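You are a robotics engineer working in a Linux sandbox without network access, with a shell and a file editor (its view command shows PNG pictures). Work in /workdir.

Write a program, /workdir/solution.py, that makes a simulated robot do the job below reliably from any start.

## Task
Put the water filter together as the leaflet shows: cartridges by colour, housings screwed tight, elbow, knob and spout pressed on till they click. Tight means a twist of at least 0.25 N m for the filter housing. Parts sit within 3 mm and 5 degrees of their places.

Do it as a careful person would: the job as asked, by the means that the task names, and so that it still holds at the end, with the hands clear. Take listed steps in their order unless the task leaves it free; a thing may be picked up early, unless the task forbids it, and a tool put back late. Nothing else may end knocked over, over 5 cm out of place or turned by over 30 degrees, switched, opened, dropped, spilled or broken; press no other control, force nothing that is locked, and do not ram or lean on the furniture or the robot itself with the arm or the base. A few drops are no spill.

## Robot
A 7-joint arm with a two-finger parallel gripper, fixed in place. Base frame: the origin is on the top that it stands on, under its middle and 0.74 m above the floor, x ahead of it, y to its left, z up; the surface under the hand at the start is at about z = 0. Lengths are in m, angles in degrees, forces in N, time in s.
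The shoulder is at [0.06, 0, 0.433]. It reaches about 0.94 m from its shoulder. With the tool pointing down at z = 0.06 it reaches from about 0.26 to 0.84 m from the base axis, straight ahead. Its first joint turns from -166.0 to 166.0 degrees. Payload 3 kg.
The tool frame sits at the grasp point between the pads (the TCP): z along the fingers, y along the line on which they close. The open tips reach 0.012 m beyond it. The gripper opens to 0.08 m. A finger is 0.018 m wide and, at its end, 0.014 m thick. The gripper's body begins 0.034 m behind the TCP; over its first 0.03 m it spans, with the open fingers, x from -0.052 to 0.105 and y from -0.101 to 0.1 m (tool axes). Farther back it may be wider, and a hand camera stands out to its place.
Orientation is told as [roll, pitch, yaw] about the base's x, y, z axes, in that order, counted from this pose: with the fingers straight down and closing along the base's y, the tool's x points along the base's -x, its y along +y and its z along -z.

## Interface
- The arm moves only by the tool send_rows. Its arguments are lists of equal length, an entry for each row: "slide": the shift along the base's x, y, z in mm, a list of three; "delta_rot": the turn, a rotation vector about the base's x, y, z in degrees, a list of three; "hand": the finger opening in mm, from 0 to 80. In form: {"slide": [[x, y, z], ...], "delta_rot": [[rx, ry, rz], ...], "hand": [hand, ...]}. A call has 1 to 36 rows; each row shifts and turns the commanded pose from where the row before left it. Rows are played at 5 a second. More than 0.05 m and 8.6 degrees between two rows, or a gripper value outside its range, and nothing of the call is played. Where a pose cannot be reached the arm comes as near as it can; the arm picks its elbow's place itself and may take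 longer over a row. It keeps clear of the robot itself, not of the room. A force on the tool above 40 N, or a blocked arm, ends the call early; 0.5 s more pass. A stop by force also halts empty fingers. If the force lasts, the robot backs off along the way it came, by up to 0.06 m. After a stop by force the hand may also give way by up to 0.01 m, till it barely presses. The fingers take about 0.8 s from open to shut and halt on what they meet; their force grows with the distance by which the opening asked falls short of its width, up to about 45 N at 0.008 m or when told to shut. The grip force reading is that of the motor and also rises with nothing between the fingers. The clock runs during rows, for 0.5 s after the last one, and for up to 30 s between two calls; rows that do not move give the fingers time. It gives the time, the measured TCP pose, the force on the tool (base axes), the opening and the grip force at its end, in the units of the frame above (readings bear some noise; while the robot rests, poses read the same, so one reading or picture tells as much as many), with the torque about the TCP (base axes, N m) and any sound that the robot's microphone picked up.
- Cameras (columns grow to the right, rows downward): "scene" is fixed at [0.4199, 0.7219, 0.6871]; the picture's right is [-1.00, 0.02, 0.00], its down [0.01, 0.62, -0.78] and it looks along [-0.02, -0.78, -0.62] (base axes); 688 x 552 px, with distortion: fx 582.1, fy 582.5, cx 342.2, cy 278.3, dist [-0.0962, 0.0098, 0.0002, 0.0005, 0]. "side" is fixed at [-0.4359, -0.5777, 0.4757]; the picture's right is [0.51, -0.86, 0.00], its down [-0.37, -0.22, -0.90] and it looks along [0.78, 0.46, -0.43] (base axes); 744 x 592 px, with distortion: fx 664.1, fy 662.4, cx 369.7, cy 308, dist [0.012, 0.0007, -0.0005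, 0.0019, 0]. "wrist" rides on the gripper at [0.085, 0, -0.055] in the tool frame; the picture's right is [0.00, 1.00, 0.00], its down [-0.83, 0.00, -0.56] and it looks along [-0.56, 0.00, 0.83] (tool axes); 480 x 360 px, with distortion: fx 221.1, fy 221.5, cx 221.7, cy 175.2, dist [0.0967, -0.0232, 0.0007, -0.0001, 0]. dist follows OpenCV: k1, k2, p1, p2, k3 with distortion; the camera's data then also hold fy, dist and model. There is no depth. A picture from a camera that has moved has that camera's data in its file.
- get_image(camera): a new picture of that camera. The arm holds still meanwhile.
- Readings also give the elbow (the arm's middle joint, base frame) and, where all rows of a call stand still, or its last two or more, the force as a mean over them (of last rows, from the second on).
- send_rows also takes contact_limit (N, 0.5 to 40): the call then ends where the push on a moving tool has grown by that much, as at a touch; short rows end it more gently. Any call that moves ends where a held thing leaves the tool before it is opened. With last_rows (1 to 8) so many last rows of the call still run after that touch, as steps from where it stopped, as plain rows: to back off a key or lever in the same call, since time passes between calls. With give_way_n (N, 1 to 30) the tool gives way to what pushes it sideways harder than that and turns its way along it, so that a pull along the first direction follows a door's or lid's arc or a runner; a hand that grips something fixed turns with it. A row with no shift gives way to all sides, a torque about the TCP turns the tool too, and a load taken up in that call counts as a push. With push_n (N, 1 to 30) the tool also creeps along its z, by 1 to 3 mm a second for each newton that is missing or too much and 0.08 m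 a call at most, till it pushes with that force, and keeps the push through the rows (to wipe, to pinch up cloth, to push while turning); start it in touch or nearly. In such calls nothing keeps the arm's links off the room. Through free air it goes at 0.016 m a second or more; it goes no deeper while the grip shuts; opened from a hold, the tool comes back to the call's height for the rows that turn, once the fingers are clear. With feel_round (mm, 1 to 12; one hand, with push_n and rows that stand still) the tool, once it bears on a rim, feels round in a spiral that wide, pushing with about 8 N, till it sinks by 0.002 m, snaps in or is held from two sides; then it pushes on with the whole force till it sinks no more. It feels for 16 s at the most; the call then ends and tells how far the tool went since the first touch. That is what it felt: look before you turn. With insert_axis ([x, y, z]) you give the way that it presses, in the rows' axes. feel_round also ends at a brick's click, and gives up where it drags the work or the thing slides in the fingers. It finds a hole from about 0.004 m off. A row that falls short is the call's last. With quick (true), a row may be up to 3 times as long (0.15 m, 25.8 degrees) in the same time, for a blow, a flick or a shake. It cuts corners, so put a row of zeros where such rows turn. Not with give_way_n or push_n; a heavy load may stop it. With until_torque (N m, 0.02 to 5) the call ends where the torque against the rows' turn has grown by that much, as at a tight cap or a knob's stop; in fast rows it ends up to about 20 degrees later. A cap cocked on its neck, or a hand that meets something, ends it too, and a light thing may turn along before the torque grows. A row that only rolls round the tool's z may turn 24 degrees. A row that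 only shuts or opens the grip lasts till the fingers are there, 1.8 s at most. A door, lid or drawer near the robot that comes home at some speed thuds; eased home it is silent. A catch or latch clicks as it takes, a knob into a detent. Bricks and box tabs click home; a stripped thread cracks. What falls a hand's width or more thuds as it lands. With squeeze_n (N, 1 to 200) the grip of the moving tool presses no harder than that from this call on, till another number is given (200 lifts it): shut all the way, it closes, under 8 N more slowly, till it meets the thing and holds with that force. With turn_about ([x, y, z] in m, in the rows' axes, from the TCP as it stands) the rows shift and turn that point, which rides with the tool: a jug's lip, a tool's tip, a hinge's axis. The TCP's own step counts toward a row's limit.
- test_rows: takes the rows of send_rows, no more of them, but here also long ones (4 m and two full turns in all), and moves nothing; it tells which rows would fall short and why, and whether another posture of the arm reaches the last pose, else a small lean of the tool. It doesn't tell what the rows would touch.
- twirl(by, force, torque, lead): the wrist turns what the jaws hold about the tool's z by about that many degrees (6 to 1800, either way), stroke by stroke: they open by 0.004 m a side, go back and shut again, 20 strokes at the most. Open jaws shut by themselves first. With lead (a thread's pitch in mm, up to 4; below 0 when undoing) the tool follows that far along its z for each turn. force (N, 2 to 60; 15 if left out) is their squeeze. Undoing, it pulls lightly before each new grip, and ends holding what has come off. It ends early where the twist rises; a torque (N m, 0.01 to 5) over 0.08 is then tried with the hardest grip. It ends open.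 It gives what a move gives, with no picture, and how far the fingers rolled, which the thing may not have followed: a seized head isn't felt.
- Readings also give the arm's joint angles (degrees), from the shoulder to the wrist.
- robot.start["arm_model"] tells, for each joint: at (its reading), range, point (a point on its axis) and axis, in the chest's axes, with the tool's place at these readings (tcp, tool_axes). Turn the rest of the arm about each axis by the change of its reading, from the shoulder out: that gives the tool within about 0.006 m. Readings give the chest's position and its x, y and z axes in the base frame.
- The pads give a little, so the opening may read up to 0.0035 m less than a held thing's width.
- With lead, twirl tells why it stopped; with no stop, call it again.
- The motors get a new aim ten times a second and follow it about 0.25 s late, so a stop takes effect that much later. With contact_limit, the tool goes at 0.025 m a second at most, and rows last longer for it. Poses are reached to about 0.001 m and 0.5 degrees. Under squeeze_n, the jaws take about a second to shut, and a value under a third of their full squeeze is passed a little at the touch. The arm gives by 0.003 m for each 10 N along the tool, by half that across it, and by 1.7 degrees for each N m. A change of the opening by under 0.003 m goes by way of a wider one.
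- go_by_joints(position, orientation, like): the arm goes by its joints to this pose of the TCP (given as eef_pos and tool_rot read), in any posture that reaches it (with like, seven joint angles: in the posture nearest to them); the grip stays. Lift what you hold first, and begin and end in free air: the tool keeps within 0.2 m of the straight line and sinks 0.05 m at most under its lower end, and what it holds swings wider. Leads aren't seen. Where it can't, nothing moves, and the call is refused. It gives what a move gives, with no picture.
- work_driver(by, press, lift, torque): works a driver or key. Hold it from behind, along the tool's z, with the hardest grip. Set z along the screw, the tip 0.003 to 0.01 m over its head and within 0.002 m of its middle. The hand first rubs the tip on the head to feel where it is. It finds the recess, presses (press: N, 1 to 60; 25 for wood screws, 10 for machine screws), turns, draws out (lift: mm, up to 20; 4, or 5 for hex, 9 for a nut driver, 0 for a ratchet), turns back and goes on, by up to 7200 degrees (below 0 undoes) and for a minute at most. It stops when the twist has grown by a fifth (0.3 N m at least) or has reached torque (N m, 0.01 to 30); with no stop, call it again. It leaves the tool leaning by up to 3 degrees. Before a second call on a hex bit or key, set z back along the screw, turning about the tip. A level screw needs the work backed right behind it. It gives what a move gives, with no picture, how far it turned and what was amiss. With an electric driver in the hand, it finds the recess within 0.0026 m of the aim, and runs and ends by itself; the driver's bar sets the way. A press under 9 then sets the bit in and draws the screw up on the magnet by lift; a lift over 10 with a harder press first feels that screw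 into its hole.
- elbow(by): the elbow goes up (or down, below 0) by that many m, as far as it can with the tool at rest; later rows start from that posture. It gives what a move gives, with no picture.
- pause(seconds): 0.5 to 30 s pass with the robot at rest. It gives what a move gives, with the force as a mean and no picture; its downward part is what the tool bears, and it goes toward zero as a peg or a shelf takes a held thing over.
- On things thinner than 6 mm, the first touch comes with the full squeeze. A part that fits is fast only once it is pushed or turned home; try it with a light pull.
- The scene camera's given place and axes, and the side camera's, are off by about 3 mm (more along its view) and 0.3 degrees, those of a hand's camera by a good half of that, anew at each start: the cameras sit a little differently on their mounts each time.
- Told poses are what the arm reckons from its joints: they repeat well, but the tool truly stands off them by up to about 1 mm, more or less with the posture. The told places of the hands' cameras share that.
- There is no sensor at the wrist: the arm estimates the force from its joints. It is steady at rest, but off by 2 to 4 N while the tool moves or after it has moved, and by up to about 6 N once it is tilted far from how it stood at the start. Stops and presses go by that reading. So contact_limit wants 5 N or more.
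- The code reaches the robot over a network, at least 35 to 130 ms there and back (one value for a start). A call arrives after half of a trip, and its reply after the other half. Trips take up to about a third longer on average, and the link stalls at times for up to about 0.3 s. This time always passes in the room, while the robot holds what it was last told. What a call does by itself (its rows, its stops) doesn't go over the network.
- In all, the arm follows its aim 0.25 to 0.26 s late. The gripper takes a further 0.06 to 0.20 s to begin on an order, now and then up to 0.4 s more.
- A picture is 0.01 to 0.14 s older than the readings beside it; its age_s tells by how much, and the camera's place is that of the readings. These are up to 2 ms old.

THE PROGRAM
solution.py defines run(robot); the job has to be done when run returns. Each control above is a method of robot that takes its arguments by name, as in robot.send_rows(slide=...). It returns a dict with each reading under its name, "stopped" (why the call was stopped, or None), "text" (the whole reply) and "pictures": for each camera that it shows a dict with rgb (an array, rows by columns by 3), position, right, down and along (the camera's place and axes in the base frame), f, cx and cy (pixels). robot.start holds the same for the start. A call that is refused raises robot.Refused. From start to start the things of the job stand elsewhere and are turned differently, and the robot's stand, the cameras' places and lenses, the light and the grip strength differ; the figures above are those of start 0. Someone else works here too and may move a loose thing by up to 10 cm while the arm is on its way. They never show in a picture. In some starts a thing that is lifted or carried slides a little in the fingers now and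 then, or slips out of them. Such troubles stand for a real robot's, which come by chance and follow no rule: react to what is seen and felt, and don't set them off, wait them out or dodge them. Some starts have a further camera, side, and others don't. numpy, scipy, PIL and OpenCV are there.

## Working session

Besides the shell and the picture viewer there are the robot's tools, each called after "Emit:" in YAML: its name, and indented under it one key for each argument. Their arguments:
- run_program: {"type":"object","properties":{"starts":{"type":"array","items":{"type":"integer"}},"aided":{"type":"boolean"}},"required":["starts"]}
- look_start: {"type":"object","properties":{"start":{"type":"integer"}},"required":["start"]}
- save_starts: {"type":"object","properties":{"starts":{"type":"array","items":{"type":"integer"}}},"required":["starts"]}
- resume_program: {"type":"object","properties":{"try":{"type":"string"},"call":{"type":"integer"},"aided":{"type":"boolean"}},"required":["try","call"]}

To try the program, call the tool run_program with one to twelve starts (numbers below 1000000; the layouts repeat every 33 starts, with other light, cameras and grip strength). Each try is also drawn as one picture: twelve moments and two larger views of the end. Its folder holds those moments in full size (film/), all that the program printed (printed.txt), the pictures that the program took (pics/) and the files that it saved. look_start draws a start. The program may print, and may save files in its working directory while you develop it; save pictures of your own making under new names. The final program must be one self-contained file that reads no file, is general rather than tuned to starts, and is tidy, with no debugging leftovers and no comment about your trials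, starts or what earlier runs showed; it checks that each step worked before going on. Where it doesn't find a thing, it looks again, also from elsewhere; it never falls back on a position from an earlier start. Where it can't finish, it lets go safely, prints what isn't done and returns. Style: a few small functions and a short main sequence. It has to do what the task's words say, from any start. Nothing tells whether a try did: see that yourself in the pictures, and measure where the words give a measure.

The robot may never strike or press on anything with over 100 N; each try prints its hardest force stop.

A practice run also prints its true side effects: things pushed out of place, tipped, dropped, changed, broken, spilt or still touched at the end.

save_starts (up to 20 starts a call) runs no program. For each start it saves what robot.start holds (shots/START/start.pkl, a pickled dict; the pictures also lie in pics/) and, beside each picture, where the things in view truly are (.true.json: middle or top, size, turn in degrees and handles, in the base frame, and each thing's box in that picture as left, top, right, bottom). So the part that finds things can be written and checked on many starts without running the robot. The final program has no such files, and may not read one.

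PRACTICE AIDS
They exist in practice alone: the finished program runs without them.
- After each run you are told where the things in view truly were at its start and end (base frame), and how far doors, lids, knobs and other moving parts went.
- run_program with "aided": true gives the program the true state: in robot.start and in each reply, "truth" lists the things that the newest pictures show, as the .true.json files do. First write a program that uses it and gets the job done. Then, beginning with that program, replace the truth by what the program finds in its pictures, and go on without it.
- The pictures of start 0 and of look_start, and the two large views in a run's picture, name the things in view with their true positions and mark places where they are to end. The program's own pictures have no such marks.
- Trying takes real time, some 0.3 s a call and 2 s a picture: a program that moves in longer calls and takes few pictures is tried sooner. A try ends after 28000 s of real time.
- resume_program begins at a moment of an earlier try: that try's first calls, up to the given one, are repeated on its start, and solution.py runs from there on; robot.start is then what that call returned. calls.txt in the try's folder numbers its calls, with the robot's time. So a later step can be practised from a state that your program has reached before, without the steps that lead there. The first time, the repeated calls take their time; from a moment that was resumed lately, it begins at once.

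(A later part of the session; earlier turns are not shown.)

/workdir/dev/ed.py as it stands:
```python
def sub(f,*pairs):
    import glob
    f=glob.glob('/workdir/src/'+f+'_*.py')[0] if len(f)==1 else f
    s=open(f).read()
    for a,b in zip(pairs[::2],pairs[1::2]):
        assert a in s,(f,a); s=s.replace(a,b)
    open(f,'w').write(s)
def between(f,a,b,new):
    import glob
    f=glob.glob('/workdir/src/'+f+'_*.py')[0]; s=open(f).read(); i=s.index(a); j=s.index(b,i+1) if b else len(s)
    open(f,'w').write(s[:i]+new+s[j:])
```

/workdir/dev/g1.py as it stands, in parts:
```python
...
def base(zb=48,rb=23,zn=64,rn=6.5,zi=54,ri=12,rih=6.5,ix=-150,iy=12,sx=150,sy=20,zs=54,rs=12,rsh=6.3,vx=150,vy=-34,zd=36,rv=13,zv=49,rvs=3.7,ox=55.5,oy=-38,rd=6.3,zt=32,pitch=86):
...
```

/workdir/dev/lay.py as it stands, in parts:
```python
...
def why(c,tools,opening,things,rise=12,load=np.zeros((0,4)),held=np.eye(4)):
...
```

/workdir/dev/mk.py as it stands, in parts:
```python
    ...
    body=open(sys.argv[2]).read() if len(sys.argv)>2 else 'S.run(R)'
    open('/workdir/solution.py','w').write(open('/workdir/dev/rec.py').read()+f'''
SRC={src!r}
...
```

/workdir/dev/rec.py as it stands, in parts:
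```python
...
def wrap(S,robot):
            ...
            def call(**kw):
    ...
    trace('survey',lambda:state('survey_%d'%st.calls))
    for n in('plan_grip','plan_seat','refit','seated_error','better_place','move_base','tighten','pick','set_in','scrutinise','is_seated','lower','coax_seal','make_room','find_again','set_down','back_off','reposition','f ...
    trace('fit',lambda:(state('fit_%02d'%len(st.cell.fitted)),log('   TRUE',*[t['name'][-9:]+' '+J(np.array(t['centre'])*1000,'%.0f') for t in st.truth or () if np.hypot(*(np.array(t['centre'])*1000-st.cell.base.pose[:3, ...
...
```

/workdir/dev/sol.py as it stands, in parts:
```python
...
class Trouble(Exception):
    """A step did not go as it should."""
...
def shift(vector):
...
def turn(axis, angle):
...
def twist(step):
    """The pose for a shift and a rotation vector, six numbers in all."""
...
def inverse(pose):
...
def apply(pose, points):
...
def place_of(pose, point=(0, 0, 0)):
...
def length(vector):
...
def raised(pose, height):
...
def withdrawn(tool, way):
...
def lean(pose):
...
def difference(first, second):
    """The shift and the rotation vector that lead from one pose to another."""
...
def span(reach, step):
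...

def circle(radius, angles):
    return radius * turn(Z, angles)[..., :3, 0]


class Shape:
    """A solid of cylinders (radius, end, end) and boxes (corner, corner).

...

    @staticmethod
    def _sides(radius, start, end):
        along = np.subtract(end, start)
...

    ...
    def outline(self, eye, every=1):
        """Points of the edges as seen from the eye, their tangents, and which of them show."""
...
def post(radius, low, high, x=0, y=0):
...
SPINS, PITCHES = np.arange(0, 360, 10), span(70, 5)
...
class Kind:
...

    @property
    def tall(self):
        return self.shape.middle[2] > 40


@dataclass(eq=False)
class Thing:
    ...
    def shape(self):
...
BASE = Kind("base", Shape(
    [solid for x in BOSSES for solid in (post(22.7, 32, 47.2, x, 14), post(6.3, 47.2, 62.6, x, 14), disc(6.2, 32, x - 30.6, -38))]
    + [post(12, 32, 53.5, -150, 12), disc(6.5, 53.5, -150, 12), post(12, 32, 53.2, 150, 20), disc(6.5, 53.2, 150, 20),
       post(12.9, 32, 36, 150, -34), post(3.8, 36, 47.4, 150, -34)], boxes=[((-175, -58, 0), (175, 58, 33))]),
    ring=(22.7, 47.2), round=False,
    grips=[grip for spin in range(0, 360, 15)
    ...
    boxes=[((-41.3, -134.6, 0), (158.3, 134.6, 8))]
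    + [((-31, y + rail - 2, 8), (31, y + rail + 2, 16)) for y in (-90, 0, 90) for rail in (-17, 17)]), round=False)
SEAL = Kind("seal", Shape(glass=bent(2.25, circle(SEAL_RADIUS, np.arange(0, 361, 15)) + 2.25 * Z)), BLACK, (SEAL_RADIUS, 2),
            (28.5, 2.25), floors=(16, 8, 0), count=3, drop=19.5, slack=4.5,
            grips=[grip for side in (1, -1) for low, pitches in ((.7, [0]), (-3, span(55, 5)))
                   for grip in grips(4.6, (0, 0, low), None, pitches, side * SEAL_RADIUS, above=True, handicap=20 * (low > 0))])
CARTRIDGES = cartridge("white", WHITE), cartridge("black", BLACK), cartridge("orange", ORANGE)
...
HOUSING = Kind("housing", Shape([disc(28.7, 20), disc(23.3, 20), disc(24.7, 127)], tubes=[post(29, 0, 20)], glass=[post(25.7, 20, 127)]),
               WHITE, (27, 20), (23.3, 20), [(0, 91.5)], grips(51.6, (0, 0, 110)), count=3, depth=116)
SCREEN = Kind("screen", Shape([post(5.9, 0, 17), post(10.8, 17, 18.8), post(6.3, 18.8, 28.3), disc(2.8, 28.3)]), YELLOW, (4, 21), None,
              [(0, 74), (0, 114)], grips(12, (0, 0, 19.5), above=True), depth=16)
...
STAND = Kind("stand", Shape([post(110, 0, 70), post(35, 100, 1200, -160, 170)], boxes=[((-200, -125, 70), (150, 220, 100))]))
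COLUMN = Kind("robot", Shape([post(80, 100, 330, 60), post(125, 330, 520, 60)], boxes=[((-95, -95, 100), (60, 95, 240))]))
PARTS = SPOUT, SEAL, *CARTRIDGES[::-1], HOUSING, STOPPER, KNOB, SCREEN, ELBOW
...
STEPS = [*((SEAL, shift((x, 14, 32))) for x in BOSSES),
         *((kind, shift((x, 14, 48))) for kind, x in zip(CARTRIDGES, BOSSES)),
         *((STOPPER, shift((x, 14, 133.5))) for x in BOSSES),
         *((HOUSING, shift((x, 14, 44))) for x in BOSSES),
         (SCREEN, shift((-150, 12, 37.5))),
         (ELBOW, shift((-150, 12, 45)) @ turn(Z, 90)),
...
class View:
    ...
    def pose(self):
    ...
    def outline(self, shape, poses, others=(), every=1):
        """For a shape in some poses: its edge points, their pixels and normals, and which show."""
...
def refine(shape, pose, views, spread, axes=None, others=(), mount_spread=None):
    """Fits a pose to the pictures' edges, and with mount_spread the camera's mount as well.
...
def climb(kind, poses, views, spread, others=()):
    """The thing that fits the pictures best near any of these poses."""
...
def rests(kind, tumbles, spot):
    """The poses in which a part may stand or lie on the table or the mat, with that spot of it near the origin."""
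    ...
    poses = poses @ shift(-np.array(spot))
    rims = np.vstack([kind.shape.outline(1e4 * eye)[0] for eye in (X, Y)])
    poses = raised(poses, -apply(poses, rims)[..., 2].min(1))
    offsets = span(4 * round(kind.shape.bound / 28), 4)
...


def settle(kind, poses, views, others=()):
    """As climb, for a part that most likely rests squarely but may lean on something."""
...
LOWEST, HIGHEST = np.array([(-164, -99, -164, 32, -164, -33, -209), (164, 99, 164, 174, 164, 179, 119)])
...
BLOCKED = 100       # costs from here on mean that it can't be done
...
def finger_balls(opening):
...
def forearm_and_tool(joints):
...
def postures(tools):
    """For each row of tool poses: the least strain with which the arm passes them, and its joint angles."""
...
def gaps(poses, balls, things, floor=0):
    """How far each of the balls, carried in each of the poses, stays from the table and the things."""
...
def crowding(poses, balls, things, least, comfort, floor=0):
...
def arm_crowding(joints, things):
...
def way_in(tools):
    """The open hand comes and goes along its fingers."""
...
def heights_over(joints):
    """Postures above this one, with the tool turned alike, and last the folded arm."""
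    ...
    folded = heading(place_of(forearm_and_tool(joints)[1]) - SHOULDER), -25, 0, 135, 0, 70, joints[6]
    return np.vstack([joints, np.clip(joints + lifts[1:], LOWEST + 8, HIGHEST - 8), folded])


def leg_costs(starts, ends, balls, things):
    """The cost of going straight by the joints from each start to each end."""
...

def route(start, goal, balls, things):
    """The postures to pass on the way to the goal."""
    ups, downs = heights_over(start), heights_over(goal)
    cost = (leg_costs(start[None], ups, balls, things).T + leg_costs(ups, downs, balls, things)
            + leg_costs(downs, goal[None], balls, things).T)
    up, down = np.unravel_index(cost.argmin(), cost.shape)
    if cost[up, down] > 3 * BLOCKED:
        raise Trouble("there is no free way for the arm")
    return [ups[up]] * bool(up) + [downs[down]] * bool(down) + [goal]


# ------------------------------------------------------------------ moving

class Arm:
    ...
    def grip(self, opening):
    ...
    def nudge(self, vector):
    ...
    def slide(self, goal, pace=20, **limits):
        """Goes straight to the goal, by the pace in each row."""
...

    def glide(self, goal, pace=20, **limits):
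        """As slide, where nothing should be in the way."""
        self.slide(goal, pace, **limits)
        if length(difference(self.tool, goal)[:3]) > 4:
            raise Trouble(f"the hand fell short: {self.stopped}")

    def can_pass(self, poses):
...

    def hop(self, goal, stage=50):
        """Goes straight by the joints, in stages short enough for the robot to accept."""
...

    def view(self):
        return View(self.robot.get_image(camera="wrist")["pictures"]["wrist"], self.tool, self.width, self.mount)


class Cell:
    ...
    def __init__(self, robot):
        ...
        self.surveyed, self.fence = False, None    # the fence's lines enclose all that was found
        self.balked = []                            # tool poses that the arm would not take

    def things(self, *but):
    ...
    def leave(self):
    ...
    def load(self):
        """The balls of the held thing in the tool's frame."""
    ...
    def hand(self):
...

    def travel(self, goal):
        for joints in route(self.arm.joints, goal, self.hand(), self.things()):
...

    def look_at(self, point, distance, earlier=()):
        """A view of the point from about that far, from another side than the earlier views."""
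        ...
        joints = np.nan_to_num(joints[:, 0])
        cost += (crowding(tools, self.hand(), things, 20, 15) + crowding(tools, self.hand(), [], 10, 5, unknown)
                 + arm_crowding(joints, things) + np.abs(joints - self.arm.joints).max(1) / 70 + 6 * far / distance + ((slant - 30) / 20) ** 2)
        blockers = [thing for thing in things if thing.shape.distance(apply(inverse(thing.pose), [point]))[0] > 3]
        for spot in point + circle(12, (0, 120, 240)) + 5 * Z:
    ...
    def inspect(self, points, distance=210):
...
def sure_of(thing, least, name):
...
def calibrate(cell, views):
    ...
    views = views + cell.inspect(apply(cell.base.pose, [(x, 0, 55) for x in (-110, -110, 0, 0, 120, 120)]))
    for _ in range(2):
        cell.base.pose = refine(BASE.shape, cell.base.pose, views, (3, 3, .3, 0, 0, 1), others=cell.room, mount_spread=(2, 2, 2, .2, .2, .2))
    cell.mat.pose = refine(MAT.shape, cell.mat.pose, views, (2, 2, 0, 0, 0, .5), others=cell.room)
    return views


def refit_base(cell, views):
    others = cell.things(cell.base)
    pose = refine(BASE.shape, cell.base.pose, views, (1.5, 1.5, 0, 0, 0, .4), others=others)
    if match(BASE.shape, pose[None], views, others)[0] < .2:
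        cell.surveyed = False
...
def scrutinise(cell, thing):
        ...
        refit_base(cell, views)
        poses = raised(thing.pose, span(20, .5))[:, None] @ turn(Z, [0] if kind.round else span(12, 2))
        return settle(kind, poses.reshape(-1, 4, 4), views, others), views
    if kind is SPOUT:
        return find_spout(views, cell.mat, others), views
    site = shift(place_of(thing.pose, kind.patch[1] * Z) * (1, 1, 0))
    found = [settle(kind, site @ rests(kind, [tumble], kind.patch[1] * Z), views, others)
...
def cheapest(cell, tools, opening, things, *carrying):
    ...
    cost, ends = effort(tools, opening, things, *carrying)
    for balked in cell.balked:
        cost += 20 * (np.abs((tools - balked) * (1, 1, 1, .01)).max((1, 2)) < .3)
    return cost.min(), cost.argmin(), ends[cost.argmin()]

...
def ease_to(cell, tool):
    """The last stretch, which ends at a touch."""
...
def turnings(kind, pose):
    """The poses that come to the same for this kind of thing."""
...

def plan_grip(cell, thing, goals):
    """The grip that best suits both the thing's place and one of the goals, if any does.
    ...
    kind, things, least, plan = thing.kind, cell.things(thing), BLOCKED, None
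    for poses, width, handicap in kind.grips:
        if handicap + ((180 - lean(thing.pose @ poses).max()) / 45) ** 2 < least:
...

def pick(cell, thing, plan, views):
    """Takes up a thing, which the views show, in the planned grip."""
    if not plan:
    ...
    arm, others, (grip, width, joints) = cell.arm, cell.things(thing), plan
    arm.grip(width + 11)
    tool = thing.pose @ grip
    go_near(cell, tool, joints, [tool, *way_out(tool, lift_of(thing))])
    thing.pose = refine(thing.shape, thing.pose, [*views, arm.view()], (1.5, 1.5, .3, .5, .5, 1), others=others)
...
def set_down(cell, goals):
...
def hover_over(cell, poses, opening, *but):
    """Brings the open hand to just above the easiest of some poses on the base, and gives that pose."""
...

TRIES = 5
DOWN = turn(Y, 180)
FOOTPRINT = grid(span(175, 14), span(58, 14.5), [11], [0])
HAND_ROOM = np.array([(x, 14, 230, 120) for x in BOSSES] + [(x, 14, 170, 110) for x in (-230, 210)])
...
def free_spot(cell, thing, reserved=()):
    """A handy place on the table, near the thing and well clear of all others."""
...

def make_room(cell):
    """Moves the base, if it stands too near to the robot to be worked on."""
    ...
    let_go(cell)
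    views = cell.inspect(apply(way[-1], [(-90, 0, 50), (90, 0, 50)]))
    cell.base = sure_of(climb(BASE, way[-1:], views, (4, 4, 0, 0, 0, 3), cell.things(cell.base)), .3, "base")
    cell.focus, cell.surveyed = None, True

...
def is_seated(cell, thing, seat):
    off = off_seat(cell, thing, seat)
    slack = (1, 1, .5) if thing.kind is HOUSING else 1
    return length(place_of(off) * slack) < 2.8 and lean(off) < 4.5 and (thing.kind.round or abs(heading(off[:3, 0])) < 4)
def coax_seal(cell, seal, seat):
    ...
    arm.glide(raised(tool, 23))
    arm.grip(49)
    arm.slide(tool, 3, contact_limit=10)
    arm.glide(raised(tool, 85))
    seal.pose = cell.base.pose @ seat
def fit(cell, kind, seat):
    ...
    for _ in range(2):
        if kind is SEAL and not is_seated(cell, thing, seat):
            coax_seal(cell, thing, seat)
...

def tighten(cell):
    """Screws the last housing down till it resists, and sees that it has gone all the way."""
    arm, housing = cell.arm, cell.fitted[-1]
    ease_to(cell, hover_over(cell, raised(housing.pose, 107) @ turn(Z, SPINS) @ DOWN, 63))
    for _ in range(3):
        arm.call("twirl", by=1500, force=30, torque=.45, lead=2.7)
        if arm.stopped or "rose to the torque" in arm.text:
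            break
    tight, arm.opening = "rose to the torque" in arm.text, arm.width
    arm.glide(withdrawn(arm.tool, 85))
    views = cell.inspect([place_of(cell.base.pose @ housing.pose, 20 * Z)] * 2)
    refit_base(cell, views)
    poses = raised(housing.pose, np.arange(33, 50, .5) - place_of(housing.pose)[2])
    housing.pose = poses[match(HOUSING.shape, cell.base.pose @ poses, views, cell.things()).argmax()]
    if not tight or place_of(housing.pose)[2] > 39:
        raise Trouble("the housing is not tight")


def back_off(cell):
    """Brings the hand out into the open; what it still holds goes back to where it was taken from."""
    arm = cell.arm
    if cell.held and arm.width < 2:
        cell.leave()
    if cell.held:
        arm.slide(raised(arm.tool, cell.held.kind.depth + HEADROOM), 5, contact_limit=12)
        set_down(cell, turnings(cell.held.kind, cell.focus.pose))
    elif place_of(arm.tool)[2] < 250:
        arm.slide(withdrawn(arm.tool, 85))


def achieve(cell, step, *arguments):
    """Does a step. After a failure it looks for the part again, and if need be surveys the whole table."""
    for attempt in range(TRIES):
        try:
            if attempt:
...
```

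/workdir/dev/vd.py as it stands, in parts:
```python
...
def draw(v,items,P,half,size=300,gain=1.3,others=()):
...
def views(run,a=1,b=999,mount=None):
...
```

```bash
cd /workdir/dev && python3 - <<'E'
from ed import *
sub('b','Shape([post(80, 100, 330, 60), post(125, 330, 520, 60)], boxes=[((-95, -95, 100), (60, 95, 240))])','Shape([post(100, 100, 300, 60), post(145, 300, 520, 60)], boxes=[((-95, -95, 100), (60, 95, 240)), ((0, -80, 70), (165, 80, 140))])',
'''+ [((-31, y + rail - 2, 8), (31, y + rail + 2, 16)) for y in (-90, 0, 90) for rail in (-17, 17)])''','''+ [((-33, y + rail - 7.5, 8), (33, y + rail + 7.5, 16)) for y in (-90, 0, 90) for rail in (-21, 21)])''')
E
cat > q4.py <<'E'
from vd import *
for run,name,goal,st,op in(('019_start42','survey_2*',[-29.4,18.8,-0.9,164.1,6.0,32.2,-1.0],((346.5,-26.7,211.9),(0,-18,-160)),15.6),('019_start47','fit_06',[-20.5,11.9,16.5,169.6,-52.3,16.8,-169.0],((334.5,-94.3,162.1),(0,-18,120)),24)):
    c=state(run,name); c.arm.width=op; goal=np.array(goal)
    T=shift(st[0]); T[:3,:3]=Rotation.from_euler('xyz',st[1],degrees=True).as_matrix()*(-1,1,-1)
    start=postures(T[None,None])[1][0,0]; print(start)
    ups,downs=heights_over(start),heights_over(goal); B,th=c.hand(),c.things()
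    print(leg_costs(start[None],ups,B,th).round(), leg_costs(downs,goal[None],B,th).T.round(), leg_costs(ups,downs,B,th).min(0).round())
    for t in th: print(t.kind.name,round(gaps(forearm_and_tool(goal)[1],B,[t],-100).min()),end='; ')
    print()
E
python3 q4.py
```

```text
[   0.42   -7.84   -3.52  165.02  -11.57   40.04 -193.  ]
[[0. 1. 1. 0. 1. 1. 1. 1. 1. 3. 1. 1. 1.]] [[  0. 580. 826. 388. 544. 684. 388. 452. 550. 385. 446. 437. 508.]] [446. 481.  10.  15.  13.   1.   6.   1.   1.   9.   1.   1.   1.]
stand 57; robot 37; leaflet 183; wall 183; mat 67; base 183; spout 11; seal 183; seal 62; seal 183; orange cartridge 183; black cartridge 183; white cartridge 183; housing 183; housing 183; housing 183; stopper 183; stopper 183; stopper 183; knob 183; screen 183; elbow 183; 
[ -30.      3.45    9.02  164.64   23.22   28.07 -163.  ]
[[0. 1. 1. 1. 1. 1. 1. 1. 1. 2. 2. 2. 1.]] [[  0. 479. 605. 387. 403. 422. 450. 423. 420. 472. 450. 410. 387.]] [398. 404.   1.   9.   4.   1.   1.   1.   1.   1.   1.   1.   1.]
stand 104; robot 48; leaflet 205; wall 205; mat 84; base 180; spout 23; housing 205; housing 205; housing 205; stopper 205; stopper 205; stopper 205; knob 205; screen 205; elbow 205; seal 205; seal 205; seal 205; white cartridge 205; black cartridge 205; orange cartridge 205; 
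```

```bash
cd /workdir/dev && cat > mv.py <<'E'
"""when did things move (by truth)"""
import sys,glob,pickle,numpy as np
for run in sys.argv[1:]:
    known=[]; print('==',run)
    for f in sorted(glob.glob(f'/workdir/runs/{run}/w_*.pkl')):
        d=pickle.load(open(f,'rb')); n=int(f[-7:-4])
        for t in d['truth'] or ():
            p=np.array(t['centre'])*1000; same=[k for k in known if k[0]==t['name']]
            k=min(same,key=lambda k:np.linalg.norm(k[1]-p),default=None)
            many=3 if t['name'] in('housing seal','cartridge stopper','filter housing') else 1
            if k is None or (np.linalg.norm(k[1]-p)>25 and len(same)<many): known.append([t['name'],p,n]); continue
            m=np.linalg.norm(k[1]-p)
            if m>1.6 and p[2]<k[1][2]+3 and (m<25 or many==1) and d['width']>75: print(f'  {t["name"]} views {k[2]}..{n} by',(p-k[1]).round(),'to',p.round(),'tilt',t.get('tilt'))
            if m<25 or many==1: k[1:]=p,n
E
python3 mv.py 019_start{36,47,60,53,42}
```

```text
== 019_start36
  filter base views 50..51 by [-31.  89.   0.] to [209. 332.  32.] tilt 0
  swan neck spout views 60..61 by [ 7. -2.  0.] to [377. -94. 102.] tilt 2
== 019_start47
  housing seal views 61..62 by [2. 3. 0.] to [381.  95.  18.] tilt 0
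  cartridge stopper views 70..71 by [2. 1. 1.] to [274.   6.  21.] tilt 7
  housing seal views 70..71 by [1. 3. 0.] to [382.  98.  18.] tilt 0
  white sediment cartridge views 159..160 by [ -2.   0. -28.] to [315. 278.  96.] tilt 0
  black carbon cartridge views 167..168 by [  0.   0. -28.] to [231. 292.  96.] tilt 0
  orange ceramic cartridge views 175..176 by [  0.   0. -28.] to [146. 306.  96.] tilt 0
== 019_start60
  black carbon cartridge views 43..44 by [  0.   1. -30.] to [ 160. -480.   48.] tilt 0
== 019_start53
  filter base views 40..41 by [ 80. 101.   0.] to [312. 240.  32.] tilt 0
  white sediment cartridge views 78..79 by [  0.  -2. -29.] to [345. 158.  96.] tilt 0
  black carbon cartridge views 86..87 by [  0.  -1. -30.] to [301. 232.  96.] tilt 0
  orange ceramic cartridge views 94..95 by [  0.   1. -29.] to [257. 306.  96.] tilt 0
  filter base views 129..130 by [-4. -3.  0.] to [309. 236.  32.] tilt 0
  white sediment cartridge views 129..130 by [-6. -4.  0.] to [338. 154.  96.] tilt 0
  black carbon cartridge views 129..130 by [-4. -2.  0.] to [297. 230.  96.] tilt 0
  orange ceramic cartridge views 129..130 by [-2. -2.  0.] to [255. 305.  96.] tilt 0
== 019_start42
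  filter base views 38..39 by [59. 37.  0.] to [271. 199.  32.] tilt 0
```

```bash
cd /workdir && f(){ sed -n "/view $2\$/,/view $3\$/p" runs/$1/log.txt | cut -c1-230; echo; }; f 019_start36 60 61; f 019_start53 129 131; f 019_start60 44 47 | head -30; grep -m3 "screen" runs/019_start60/log.txt | cut -c1-200
```

```text
 284.4 #180 view 60
 284.4 >> scrutinise  <seal 177.7 -1.6 16.0 lean 0.0 yaw -14.7 L0.49> -> <seal 177.0 -1.7 16.0 lean 0.0 yaw -1.8 L0.50>  (1s)
 284.4 >> is_seated  <seal 177.0 -1.7 16.0 lean 0.0 yaw -1.8 L0.49> -86.0 14.0 32.0 lean 0.0 yaw 0.0 -> False (0s)
 284.4 >> plan_grip  <seal 177.0 -1.7 16.0 lean 0.0 yaw -1.8 L0.49>  -> 10.8 -24.0 12.4 lean 40.0 yaw 20.0 4.60 8.7 21.2 -5.0 163.6 -13.5 35.0 -1.0 (2s)
 287.8 #181 send 0.0 0.0 0.0 n1 | p 269.0 -160.3 211.6 r 0 -18 120 F -1 0 -0 w 15.6
 289.5 #182 go_b dq 2 | p 326.0 -186.8 346.6 r -4 -18 124 F 1 -0 2 w 15.6
 290.9 #183 go_b dq 4 | p 322.2 -169.3 510.2 r -6 -19 128 F -1 -1 1 w 15.6
 295.7 #184 go_b dq 6 | p 270.4 -15.4 193.2 r -4 40 14 F 2 -2 -0 w 15.6
 297.1 #185 go_b dq 1 | p 238.7 -8.6 93.0 r 0 40 18 F -0 -2 -1 w 15.6
 297.1 TEST would fall short: row 1, 2, 3 (row 1: the arm would meet the robot's body; short by 0.018 m and 0.0 degrees; another posture of the arm reaches the last pose)
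 297.1 TROUBLE the arm can't reach in this way
 298.9 #187 send 52.1 16.9 65.0 n5 | p 291.2 8.1 159.1 r 0 40 18 F 2 -2 -0 w 15.6
 298.9 >> back_off  ->  (0s)
 300.3 #188 send 0.0 0.0 0.0 n1 | p 291.1 8.1 158.8 r 0 40 18 F 2 -2 0 w 79.7
 302.2 #189 go_b dq 0 | p 361.7 2.7 350.2 r -5 40 12 F 2 -2 -2 w 79.7
 303.8 #190 go_b dq 2 | p 298.0 -8.5 576.7 r -8 40 6 F -0 -1 -2 w 79.7
 306.8 #191 go_b dq 1 | p 373.9 67.7 377.6 r 29 2 116 F 0 -2 -1 w 79.7
 309.8 #192 go_b dq 0 | p 337.5 133.0 214.1 r -0 -18 -140 F -0 -2 -0 w 79.7
 309.8 #193 view 61

 683.7 #490 view 129
 683.7 >> refit_base   ->  (0s)
 683.7    base 312.4 239.7 0.1 lean 0.0 yaw -239.3
 685.4 #491 send -0.9 -0.7 -60.2 n4 | p 344.5 158.3 175.0 r -0 0 61 F 2 1 1 w 62.7
 687.2 #492 send -0.3 0.3 -23.9 n6 | p 343.8 158.7 152.0 r -0 0 61 F 0 1 1 w 62.7
 750.6 #493 twir {'by': 1500, 'force': 30, 'torque': 0.45, 'lead': 2.7} | p 338.2 154.5 144.4 r 0 -1 -122 F -0 -0 -1 w 65.1 fingers rolled: 1080.0 strokes: 7
 770.8 #494 twir {'by': 1500, 'force': 30, 'torque': 0.45, 'lead': 2.7} | p 338.0 154.5 144.2 r 0 0 48 F 1 2 1 w 65.1 fingers rolled: 2.0 strokes: 2 stopped: the twist at the wrist rose to the torque asked for
 772.4 #495 send 0.2 0.0 85.0 n5 | p 338.3 154.7 229.2 r 0 0 48 F -0 0 -0 w 65.1
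 773.4 #496 send 0.0 0.0 0.0 n1 | p 338.3 154.6 229.0 r 0 0 48 F -0 -0 -0 w 80.1
 774.9 #497 go_b dq 1 | p 337.2 119.0 244.5 r 0 9 80 F 2 1 2 w 80.1
 774.9 #498 view 130
 779.0 #499 go_b dq 3 | p 463.1 206.8 305.0 r -6 -20 -175 F 0 -1 1 w 80.1
 780.4 #500 go_b dq 3 | p 412.4 158.4 167.7 r -0 -18 -180 F 0 -2 3 w 80.1
 780.4 #501 view 131

 178.4 #121 view 44
 182.4 #122 go_b dq 6 | p 152.9 -530.5 322.3 r -2 10 -43 F -1 0 -1 w 79.9
 183.8 #123 go_b dq 2 | p 149.6 -471.4 171.7 r 0 9 -40 F -1 1 -1 w 79.9
 183.8 #124 view 45
 183.8 >> scrutinise  <black cartridge 160.0 -480.0 0.6 lean 0.2 yaw -70.0 L0.00> -> <black cartridge 160.0 -479.7 -0.0 lean 0.0 yaw -4.6 L0.73>  (1s)
 185.7 #125 go_b dq 2 | p 144.3 -459.1 331.2 r -0 9 -42 F -0 0 -1 w 79.9
 187.5 #126 go_b dq 0 | p 295.9 -178.1 137.4 r 0 9 -0 F 0 0 -0 w 79.9
 187.5 #127 view 46
 189.8 #128 go_b dq 2 | p 325.1 -159.9 131.3 r -5 3 -70 F -1 0 -0 w 79.9
 191.8 #129 go_b dq 0 | p 339.6 -152.1 130.7 r 0 -4 -140 F 1 0 -1 w 79.9
 191.8 #130 view 47

 114.8 >> scrutinise  <screen 308.9 -177.3 0.0 lean 0.0 yaw 2.7 L0.57> -> <screen 308.9 -177.8 0.0 lean 0.0 yaw -2.1 L0.53>  (1s)
 128.8       <screen 308.9 -177.8 0.0 lean 0.0 yaw -2.1 L0.53>
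 191.8 >> scrutinise  <screen 308.9 -177.8 0.0 lean 0.0 yaw -2.1 L0.53> -> <screen 308.8 -177.4 0.0 lean 0.0 yaw 6.0 L0.56>  (1s)
```

```bash
cd /workdir && sed -n '/view 47$/,/no way to grip/p' runs/019_start60/log.txt | grep -v "^ *[0-9.]* *<" | cut -c1-200 | head -50; cd dev; cat > q1.py <<'E'
from vd import *
V=views('019_start60',46,56)
for v in V: print(v.n,[(np.array(t['centre'])*1000,t['tilt'],t['yaw']) for t in v.truth if 'screen' in t['name']])
show([draw(v,[],(325,-140,10),90,260,1.3) for v in V[:8]],4)
E
python3 q1.py
```

```text
 191.8 #130 view 47
 191.8 >> scrutinise  <screen 308.9 -177.8 0.0 lean 0.0 yaw -2.1 L0.53> -> <screen 308.8 -177.4 0.0 lean 0.0 yaw 6.0 L0.56>  (1s)
 191.8 >> free_spot  <screen 308.8 -177.4 0.0 lean 0.0 yaw 6.0 L0.53>  -> -20.0 -420.0 0.0 lean 0.0 yaw 0.0 (0s)
 191.8 >> plan_grip  <screen 308.8 -177.4 0.0 lean 0.0 yaw 6.0 L0.53>  -> 0.5 -0.6 33.8 lean 15.0 yaw -50.0 12 -40.5 17.1 3.6 156.6 2.1 21.3 5.0 (1s)
 194.6 #131 send 0.0 0.0 0.0 n1 | p 339.6 -152.1 130.7 r 0 -4 -140 F 1 0 -0 w 23.0
 197.6 #132 go_b dq 1 | p 325.4 -193.4 116.0 r 0 15 -44 F 0 1 -1 w 23.0
 197.6 #134 view 48
 199.1 #135 send -11.3 11.1 -58.3 n4 | p 314.1 -183.0 57.8 r -0 15 -44 F -0 -0 -0 w 23.0
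 199.1 #136 view 49
 199.1 TROUBLE the screen is not where it was
 200.7 #137 send 15.8 -15.1 82.1 n5 | p 330.0 -197.0 139.7 r 0 15 -44 F -2 -1 -1 w 23.0
 200.7 >> back_off  ->  (0s)
 202.0 #138 send 0.0 0.0 0.0 n1 | p 330.1 -197.1 139.5 r 0 15 -44 F -2 -1 -0 w 79.9
 203.5 #139 go_b dq 1 | p 305.1 -176.1 211.0 r -0 22 -20 F -1 -0 -2 w 79.9
 203.5 #140 view 50
 207.6 #141 go_b dq 13 | p 292.6 -272.3 188.1 r -0 -4 80 F -0 1 -0 w 79.9
 207.6 #142 view 51
 210.0 #143 go_b dq 3 | p 405.1 -177.2 188.2 r 0 -4 -180 F -1 0 -1 w 79.9
 210.0 #144 view 52
 211.7 #145 go_b dq 3 | p 347.0 -191.4 130.6 r 0 -4 160 F 0 0 0 w 79.9
 211.7 #146 view 53
 213.9 #147 go_b dq 0 | p 301.7 -217.7 131.1 r 0 -4 80 F -0 0 -0 w 79.9
 213.9 #148 view 54
 213.9 >> scrutinise  <screen 308.9 -177.4 -0.2 lean 0.1 yaw 6.0 L0.45> -> <screen 280.1 -153.7 25.5 lean 66.0 yaw -34.8 L-0.26>  (1s)
 215.3 #149 go_b dq 1 | p 338.8 -165.1 126.5 r 0 -4 100 F -1 0 -2 w 79.9
 215.3 #150 view 55
 217.5 #151 go_b dq 3 | p 372.2 -124.9 126.4 r 0 -4 -180 F -1 0 0 w 79.9
 217.5 #152 view 56
 217.5 >> scrutinise  <screen 325.8 -137.1 5.7 lean 74.0 yaw 65.5 L0.27> -> <screen 326.0 -137.2 5.7 lean 74.0 yaw 66.7 L0.37>  (1s)
 217.5 >> find_parts   308.9 -177.3 0.0 200  True ->  (2s)
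 217.5 >> find_again  <screen 308.9 -177.4 -0.2 lean 0.1 yaw 6.0 L0.53> ->  (3s)
 217.5 >> better_place  ->  (4s)
 222.7 #153 go_b dq 3 | p 372.2 -125.0 126.5 r -0 -4 180 F -1 -0 -0 w 79.9
 222.7 #154 view 57
 224.7 #155 go_b dq 3 | p 338.0 -164.9 126.3 r -0 -4 100 F 0 1 -1 w 79.9
 224.7 #156 view 58
 224.7 >> scrutinise  <screen 326.0 -137.2 5.7 lean 74.0 yaw 66.7 L0.37> -> <screen 325.1 -137.4 5.7 lean 74.0 yaw 65.3 L0.39>  (1s)
 224.7 >> free_spot  <screen 325.1 -137.4 5.7 lean 74.0 yaw 65.3 L0.37>  -> -20.0 -420.0 0.0 lean 0.0 yaw 0.0 (0s)
 224.7 >> plan_grip  <screen 325.1 -137.4 5.7 lean 74.0 yaw 65.3 L0.37>  ->  (1s)
 224.7 >> plan_grip  <screen 325.1 -137.4 5.7 lean 74.0 yaw 65.3 L0.37>  ->  (1s)
 224.7 >> plan_grip  <screen 325.1 -137.4 5.7 lean 74.0 yaw 65.3 L0.37>  ->  (1s)
 224.7 TROUBLE there is no way to grip the screen
46 [(array([ 308., -177.,   14.]), 0, -34.0)]
47 [(array([ 308., -177.,   14.]), 0, -34.0)]
48 [(array([ 308., -177.,   14.]), 0, -34.0)]
49 [(array([ 331., -124.,   10.]), 71, -28.0)]
50 [(array([ 331., -124.,   10.]), 71, -28.0)]
51 [(array([ 331., -124.,   10.]), 71, -28.0)]
52 [(array([ 331., -124.,   10.]), 71, -28.0)]
53 [(array([ 331., -124.,   10.]), 71, -28.0)]
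54 [(array([ 331., -124.,   10.]), 71, -28.0)]
55 [(array([ 331., -124.,   10.]), 71, -28.0)]
56 [(array([ 331., -124.,   10.]), 71, -28.0)]
```

View /workdir/tmp/a.png

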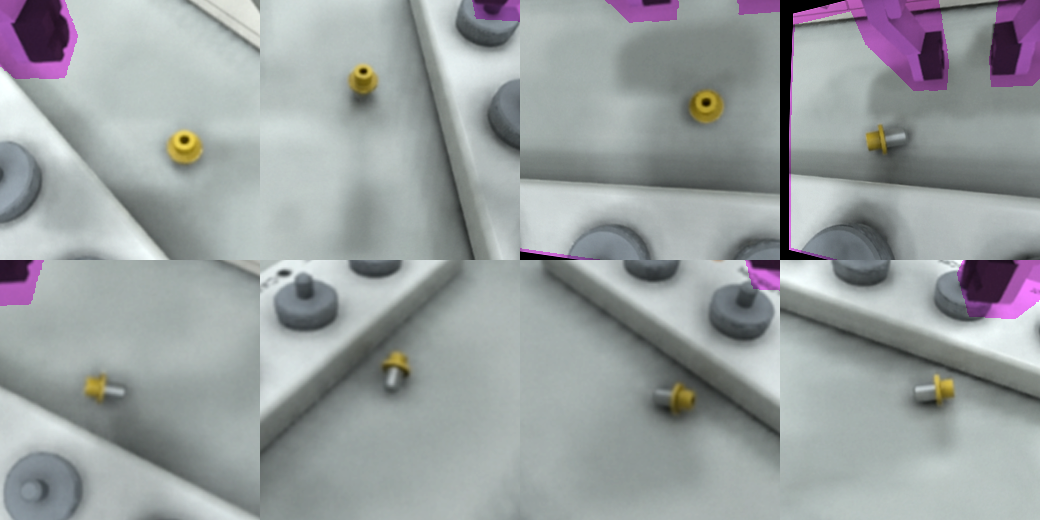

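```bash
cd /workdir/dev && cat > q5.py <<'E'
from vd import *
from lay import why
c=state('019_start60'); c.loose=[t for t in c.loose if t.kind not in(SCREEN,CARTRIDGES[1])]
V=views('019_start60',57,58)
t=settle(SCREEN,shift((331,-124,0))@rests(SCREEN,[(0,74)],21*Z),V,c.things()); print(P6(t.pose),t.likeness,lean(t.pose),t.pose[:3,2], place_of(inverse(c.base.pose)@t.pose,25*Z))
for poses,w,h in SCREEN.grips:
    T=t.pose@poses; T=T[lean(T)>120]
    if len(T):
        ok=why(c,T,w+11,c.things()); print(round(180-lean(poses[0])),len(T),ok.sum(0),ok.all(1).sum(), gaps(way_in(T),finger_balls(w+11),c.things()).min((1,2)).max().round(1),gaps(way_in(T),finger_balls(w+11),[]).min((1,2)).max().round(1))
E
python3 q5.py
```

```text
[ 324.55 -137.25    5.7   -40.84   65.81   54.19] 0.38650155504218314 74.00000000000001 [0.43 0.86 0.28] [-11.63  86.75  12.67]
70 13 [ 0  2 13  7 10] 0 -0.3 4.5
65 13 [ 0  2 13  7 10] 0 -0.5 3.9
60 13 [ 0  1 13  8 10] 0 -1.0 3.4
55 13 [ 0  1 13  9 10] 0 -1.5 2.9
50 13 [ 0  1 13 13 12] 0 -1.9 2.5
45 13 [ 0  0 13 13 11] 0 -2.3 2.2
40 13 [ 0  0 13 13 13] 0 -2.7 1.9
35 13 [ 0  0 13 13 13] 0 -3.7 1.7
30 11 [ 0  0 11 11 11] 0 -5.2 1.6
25 11 [ 0  0 11 11 11] 0 -5.8 1.6
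20 9 [0 0 9 9 9] 0 -5.8 1.6
15 5 [0 0 5 5 5] 0 -6.7 1.7
15 5 [0 0 5 5 4] 0 -6.7 1.7
20 9 [0 0 9 9 9] 0 -5.8 1.6
25 11 [ 0  0 11 11 11] 0 -5.8 1.6
30 11 [ 0  0 11 11 11] 0 -5.2 1.6
35 13 [ 0  0 13 13 13] 0 -3.7 1.7
40 13 [ 0  0 13 13 13] 0 -2.7 1.9
45 13 [ 0  0 13 13 11] 0 -2.3 2.2
50 13 [ 0  0 13 13 12] 0 -1.9 2.5
55 13 [ 0  0 13  9 10] 0 -1.5 2.9
60 13 [ 0  0 13  8 10] 0 -1.0 3.4
65 13 [ 0  2 13  7 10] 0 -0.5 3.9
70 13 [ 0  2 13  7 10] 0 -0.3 4.5
```

```bash
cd /workdir/dev && python3 - <<'E'
from ed import *
between('e','def route(',None,'''def route(start, goal, balls, things):
    """The postures to pass on the way to the goal; where the plain ways are barred, others are tried at random."""
    dice = np.random.default_rng(0)
    for spread in (0, 5, 10, 10, 20, 20):
        ups, downs = (np.vstack([end, np.clip(dice.normal(heights_over(end), spread), LOWEST + 8, HIGHEST - 8)]) for end in (start, goal))
        cost = (leg_costs(start[None], ups, balls, things).T + leg_costs(ups, downs, balls, things)
                + leg_costs(downs, goal[None], balls, things).T)
        up, down = np.unravel_index(cost.argmin(), cost.shape)
        if cost[up, down] < 3 * BLOCKED:
            return [ups[up]] * bool(up) + [downs[down]] * bool(down) + [goal]
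    raise Trouble("there is no free way for the arm")
''')
sub('e','''    return np.vstack([joints, np.clip(joints + lifts[1:], LOWEST + 8, HIGHEST - 8), folded])''','''    return np.vstack([joints + lifts[1:], folded])''')
sub('f','''        self.slide(goal, pace, **limits)
        if length(difference(self.tool, goal)[:3]) > 4:
            raise Trouble(f"the hand fell short: {self.stopped}")
''','''        for _ in range(2):
            self.slide(goal, pace)
            if self.stopped:
                raise Trouble(f"the hand was stopped: {self.stopped}")
            if length(place_of(self.tool - goal)) < 3.5:
                return
        raise Trouble("the hand fell short")
''','def glide(self, goal, pace=20, **limits):','def glide(self, goal, pace=20):')
between('f','    def hop(','    def view(','''    def hop(self, goal):
        """Goes straight by the joints, in stages short enough for the robot to accept."""
        count = int(np.ceil((np.abs(goal - self.joints) * (1, 1, 1, 1, 1, 1, .3)).max() / 45 - .02))
        for joints in np.linspace(self.joints, goal, count + 1)[1:]:
            tool = forearm_and_tool(joints)[1]
            angles = Rotation.from_matrix(tool[:3, :3] * (-1, 1, -1)).as_euler("xyz", degrees=True)
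            self.call("go_by_joints", position=(place_of(tool) / 1000).tolist(), orientation=angles.tolist(), like=joints.tolist())
            if self.stopped:
                raise Trouble(f"the arm was stopped: {self.stopped}")

''')
between('g','    def travel(','    def look_at','''    def reluctance(self, tools):
        """A cost for each tool pose that is like one which has failed before."""
        return sum(20 * (np.abs((tools - balked) * (1, 1, 1, .003)).max((1, 2)) < .3) for balked in self.balked)

    def travel(self, goal):
        try:
            for joints in route(self.arm.joints, goal, self.hand(), self.things()):
                self.arm.hop(joints)
        except Trouble:
            self.balked.append(forearm_and_tool(goal)[1])
            raise

''')
sub('g','''        cost += (crowding(tools, self.hand(), things, 20, 15) + crowding(tools, self.hand(), [], 10, 5, unknown)
                 + arm_crowding(joints, things) + np.abs(joints - self.arm.joints).max(1) / 70 + 6 * far / distance + ((slant - 30) / 20) ** 2)
''','''        cost += crowding(tools, self.hand(), things, 20, 15) + crowding(tools, self.hand(), [], 10, 5, unknown) + arm_crowding(joints, things)
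        cost += np.abs(joints - self.arm.joints).max(1) / 70 + 6 * far / distance + ((slant - 30) / 20) ** 2 + self.reluctance(tools)
''','# tool poses that the arm would not take','# tool poses that have failed in this step')
sub('i','''    for balked in cell.balked:
        cost += 20 * (np.abs((tools - balked) * (1, 1, 1, .01)).max((1, 2)) < .3)
''','''    cost += cell.reluctance(tools)
''','def plan_grip(cell, thing, goals):','''def rough_grips(thing):
    """Grips from straight above round the whole of a lying part, whichever way it points."""
    rims, found = apply(thing.pose, thing.shape.rims), []
    for frame in shift(thing.middle * (1, 1, 0) + (rims[:, 2].min() + 15) * Z) @ turn(Z, range(0, 180, 15)):
        across = apply(inverse(frame), rims)[:, 1]
        poses = frame @ shift(Y * (across.min() + across.max()) / 2) @ turn(Z, [0, 180]) @ DOWN
        found.append((inverse(thing.pose) @ poses, np.ptp(across), 40))
    return [grip for grip in found if grip[1] < 69]


def plan_grip(cell, thing, goals, choices=None):''','for poses, width, handicap in kind.grips:','for poses, width, handicap in choices or kind.grips:',
'''        arm.grip(width + 11)
        raise Trouble(f"the grip missed''','''        arm.grip(width + 11)
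        cell.balked.append(tool)
        raise Trouble(f"the grip missed''')
sub('a','''    @staticmethod
    def _sides(''','''    @property
    def rims(self):
        return np.vstack([self.outline(1e4 * eye)[0] for eye in (X, Y)])

    @staticmethod
    def _sides(''','''def circle(radius, angles):
    return radius * turn(Z, angles)[..., :3, 0]
''','''def circle(radius, angles):
    return radius * turn(Z, angles)[..., :3, 0]


DOWN = turn(Y, 180)
''')
sub('d','''    rims = np.vstack([kind.shape.outline(1e4 * eye)[0] for eye in (X, Y)])
    poses = raised(poses, -apply(poses, rims)[..., 2].min(1))''','''    poses = raised(poses, -apply(poses, kind.shape.rims)[..., 2].min(1))''')
sub('h','''def refit_base(cell, views):
    others = cell.things(cell.base)
    pose = refine(BASE.shape, cell.base.pose, views, (1.5, 1.5, 0, 0, 0, .4), others=others)
''','''def refit_base(cell, views, moved=False):
    others = cell.things(cell.base)
    pose = climb(BASE, cell.base.pose[None], views, (4, 4, 0, 0, 0, 2), others).pose if moved else cell.base.pose
    pose = refine(BASE.shape, pose, views, (1.5, 1.5, 0, 0, 0, .4), others=others)
''','''        poses = raised(thing.pose, span(20, .5))[:, None] @ turn(Z, [0] if kind.round else span(12, 2))
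''','''        poses = raised(thing.pose, span(20, .5))[:, None] @ turn(Z, [0] if kind.round else span(12, 2))
        if kind is SEAL:
            leans = twist([(0, 0, 0, *circle(angle, spin)) for angle, spin in [(0, 0), *product((10, 15, 20), SPINS[::2])]])
            poses = shift(place_of(poses[::2])) @ leans
''')
sub('j','DOWN = turn(Y, 180)\n','','TRIES = 5','TRIES = 7',
'''    pick(cell, thing, plan, views)
    return set_down(cell, goals)''','''    pick(cell, thing, plan or plan_grip(cell, thing, goals, rough_grips(thing)), views)
    return set_down(cell, goals)''',
'''    views = cell.inspect(apply(way[-1], [(-90, 0, 50), (90, 0, 50)]))
    cell.base = sure_of(climb(BASE, way[-1:], views, (4, 4, 0, 0, 0, 3), cell.things(cell.base)), .3, "base")
''','''    cell.base.pose = way[-1]
    follow_base(cell)
''','def make_room(cell):','''def follow_base(cell):
    refit_base(cell, cell.inspect(apply(cell.base.pose, [(-120, -30, 40), (120, -30, 40)])), moved=True)


def make_room(cell):''',
'''if thing.kind is HOUSING else 1''','''if thing.kind in (SEAL, HOUSING) else 1''',
'''    arm.grip(49)
    arm.slide(tool, 3, contact_limit=10)
''','''    for opening, depth in (38, 13), (49, 2):
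        arm.grip(opening)
        arm.slide(raised(tool, depth), 3, contact_limit=10)
        arm.nudge(3 * Z)
''','''        if kind is SEAL and not''','''        if kind is SEAL and not''','''    for _ in range(2):
        if kind is SEAL''','''    for _ in range(3):
        if kind is SEAL''')
between('j','def tighten(','def achieve(','''def tighten(cell):
    """Screws the last housing down till it resists, and feels whether it has gone all the way."""
    arm, housing = cell.arm, cell.fitted[-1]
    ease_to(cell, hover_over(cell, raised(housing.pose, 107) @ turn(Z, SPINS) @ DOWN, 63))
    for _ in range(3):
        arm.call("twirl", by=1500, force=30, torque=.42, lead=2.7)
        if arm.stopped or "rose to the torque" in arm.text:
            break
    tight, arm.opening = "rose to the torque" in arm.text, arm.width
    arm.glide(withdrawn(arm.tool, 42))
    arm.grip(10)
    arm.slide(withdrawn(arm.tool, -20), 2, contact_limit=6)
    housing.pose = raised(housing.pose, place_of(arm.tool)[2] - 12 - 127 - place_of(housing.pose)[2])
    arm.glide(withdrawn(arm.tool, 55))
    follow_base(cell)
    if not tight or place_of(housing.pose)[2] > 39:
        raise Trouble("the housing is not tight")


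def back_off(cell):
    """Brings the hand out into the open; what it still holds goes back to where it was taken from."""
    arm = cell.arm
    arm.nudge((0, 0, 0))
    if cell.held and arm.width < 2:
        cell.leave()
    ways = raised(arm.tool, np.arange(0, cell.held.kind.depth + 40, 4)) if cell.held else withdrawn(arm.tool, np.arange(0, 88, 4))
    arm.slide(ways[np.minimum(gaps(ways, cell.hand(), cell.things()).min(1), 35).argmax()], 5, contact_limit=12)
    if cell.held:
        set_down(cell, turnings(cell.held.kind, cell.focus.pose))


''')
sub('j','''    for attempt in range(TRIES):
''','''    cell.balked = []
    for attempt in range(TRIES):
''')
sub('/workdir/dev/rec.py','most=4','most=7',"'reposition','free_spot'","'reposition','free_spot','follow_base','press'")
E
cat > x2.py <<'E'
S.STEPS[:]=S.STEPS[:3]+S.STEPS[12:]
S.run(R)
E
python3 mk.py dev x2.py; python3 q4.py >/dev/null; cat >> q4.py <<'E'
    print(np.array(route(start,goal,B,th)).round())
E
sed -i '/leg_costs/d;/for t in th/d' q4.py; python3 q4.py; cat >> q5.py <<'E'
c.fence=np.array([[1,0,-700.]]); spot=free_spot(c,t); lying=shift(3*Z-t.middle*(1,1,0))@t.pose
print(plan_grip(c,t,spot@turn(Z,span(180,20))@lying,rough_grips(t)))
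E
python3 q5.py | tail -5
```

```text
[   0.42   -7.84   -3.52  165.02  -11.57   40.04 -193.  ]

[[  -2.  -28.  -10.  156.  -12.   63. -185.]
 [ -32.    8.   -8.  160.   20.   47.   -5.]
 [ -29.   19.   -1.  164.    6.   32.   -1.]]
[ -30.      3.45    9.02  164.64   23.22   28.07 -163.  ]

[[ -28.   -7.   -2.  136.   15.   65. -171.]
 [ -29.  -19.   28.  166.  -44.   26. -188.]
 [ -20.   12.   16.  170.  -52.   17. -169.]]
70 13 [ 0  2 13  7 10] 0 -0.3 4.5
(array([[-0.15, -0.23,  0.96, -5.16],
       [-0.83,  0.55,  0.  , -0.04],
       [-0.53, -0.8 , -0.28, 15.75],
       [ 0.  ,  0.  ,  0.  ,  1.  ]]), np.float64(29.90738649960025), array([ -18.83,   21.92,  -15.03,  165.87,  -38.17,   -9.01, -115.  ]))
```

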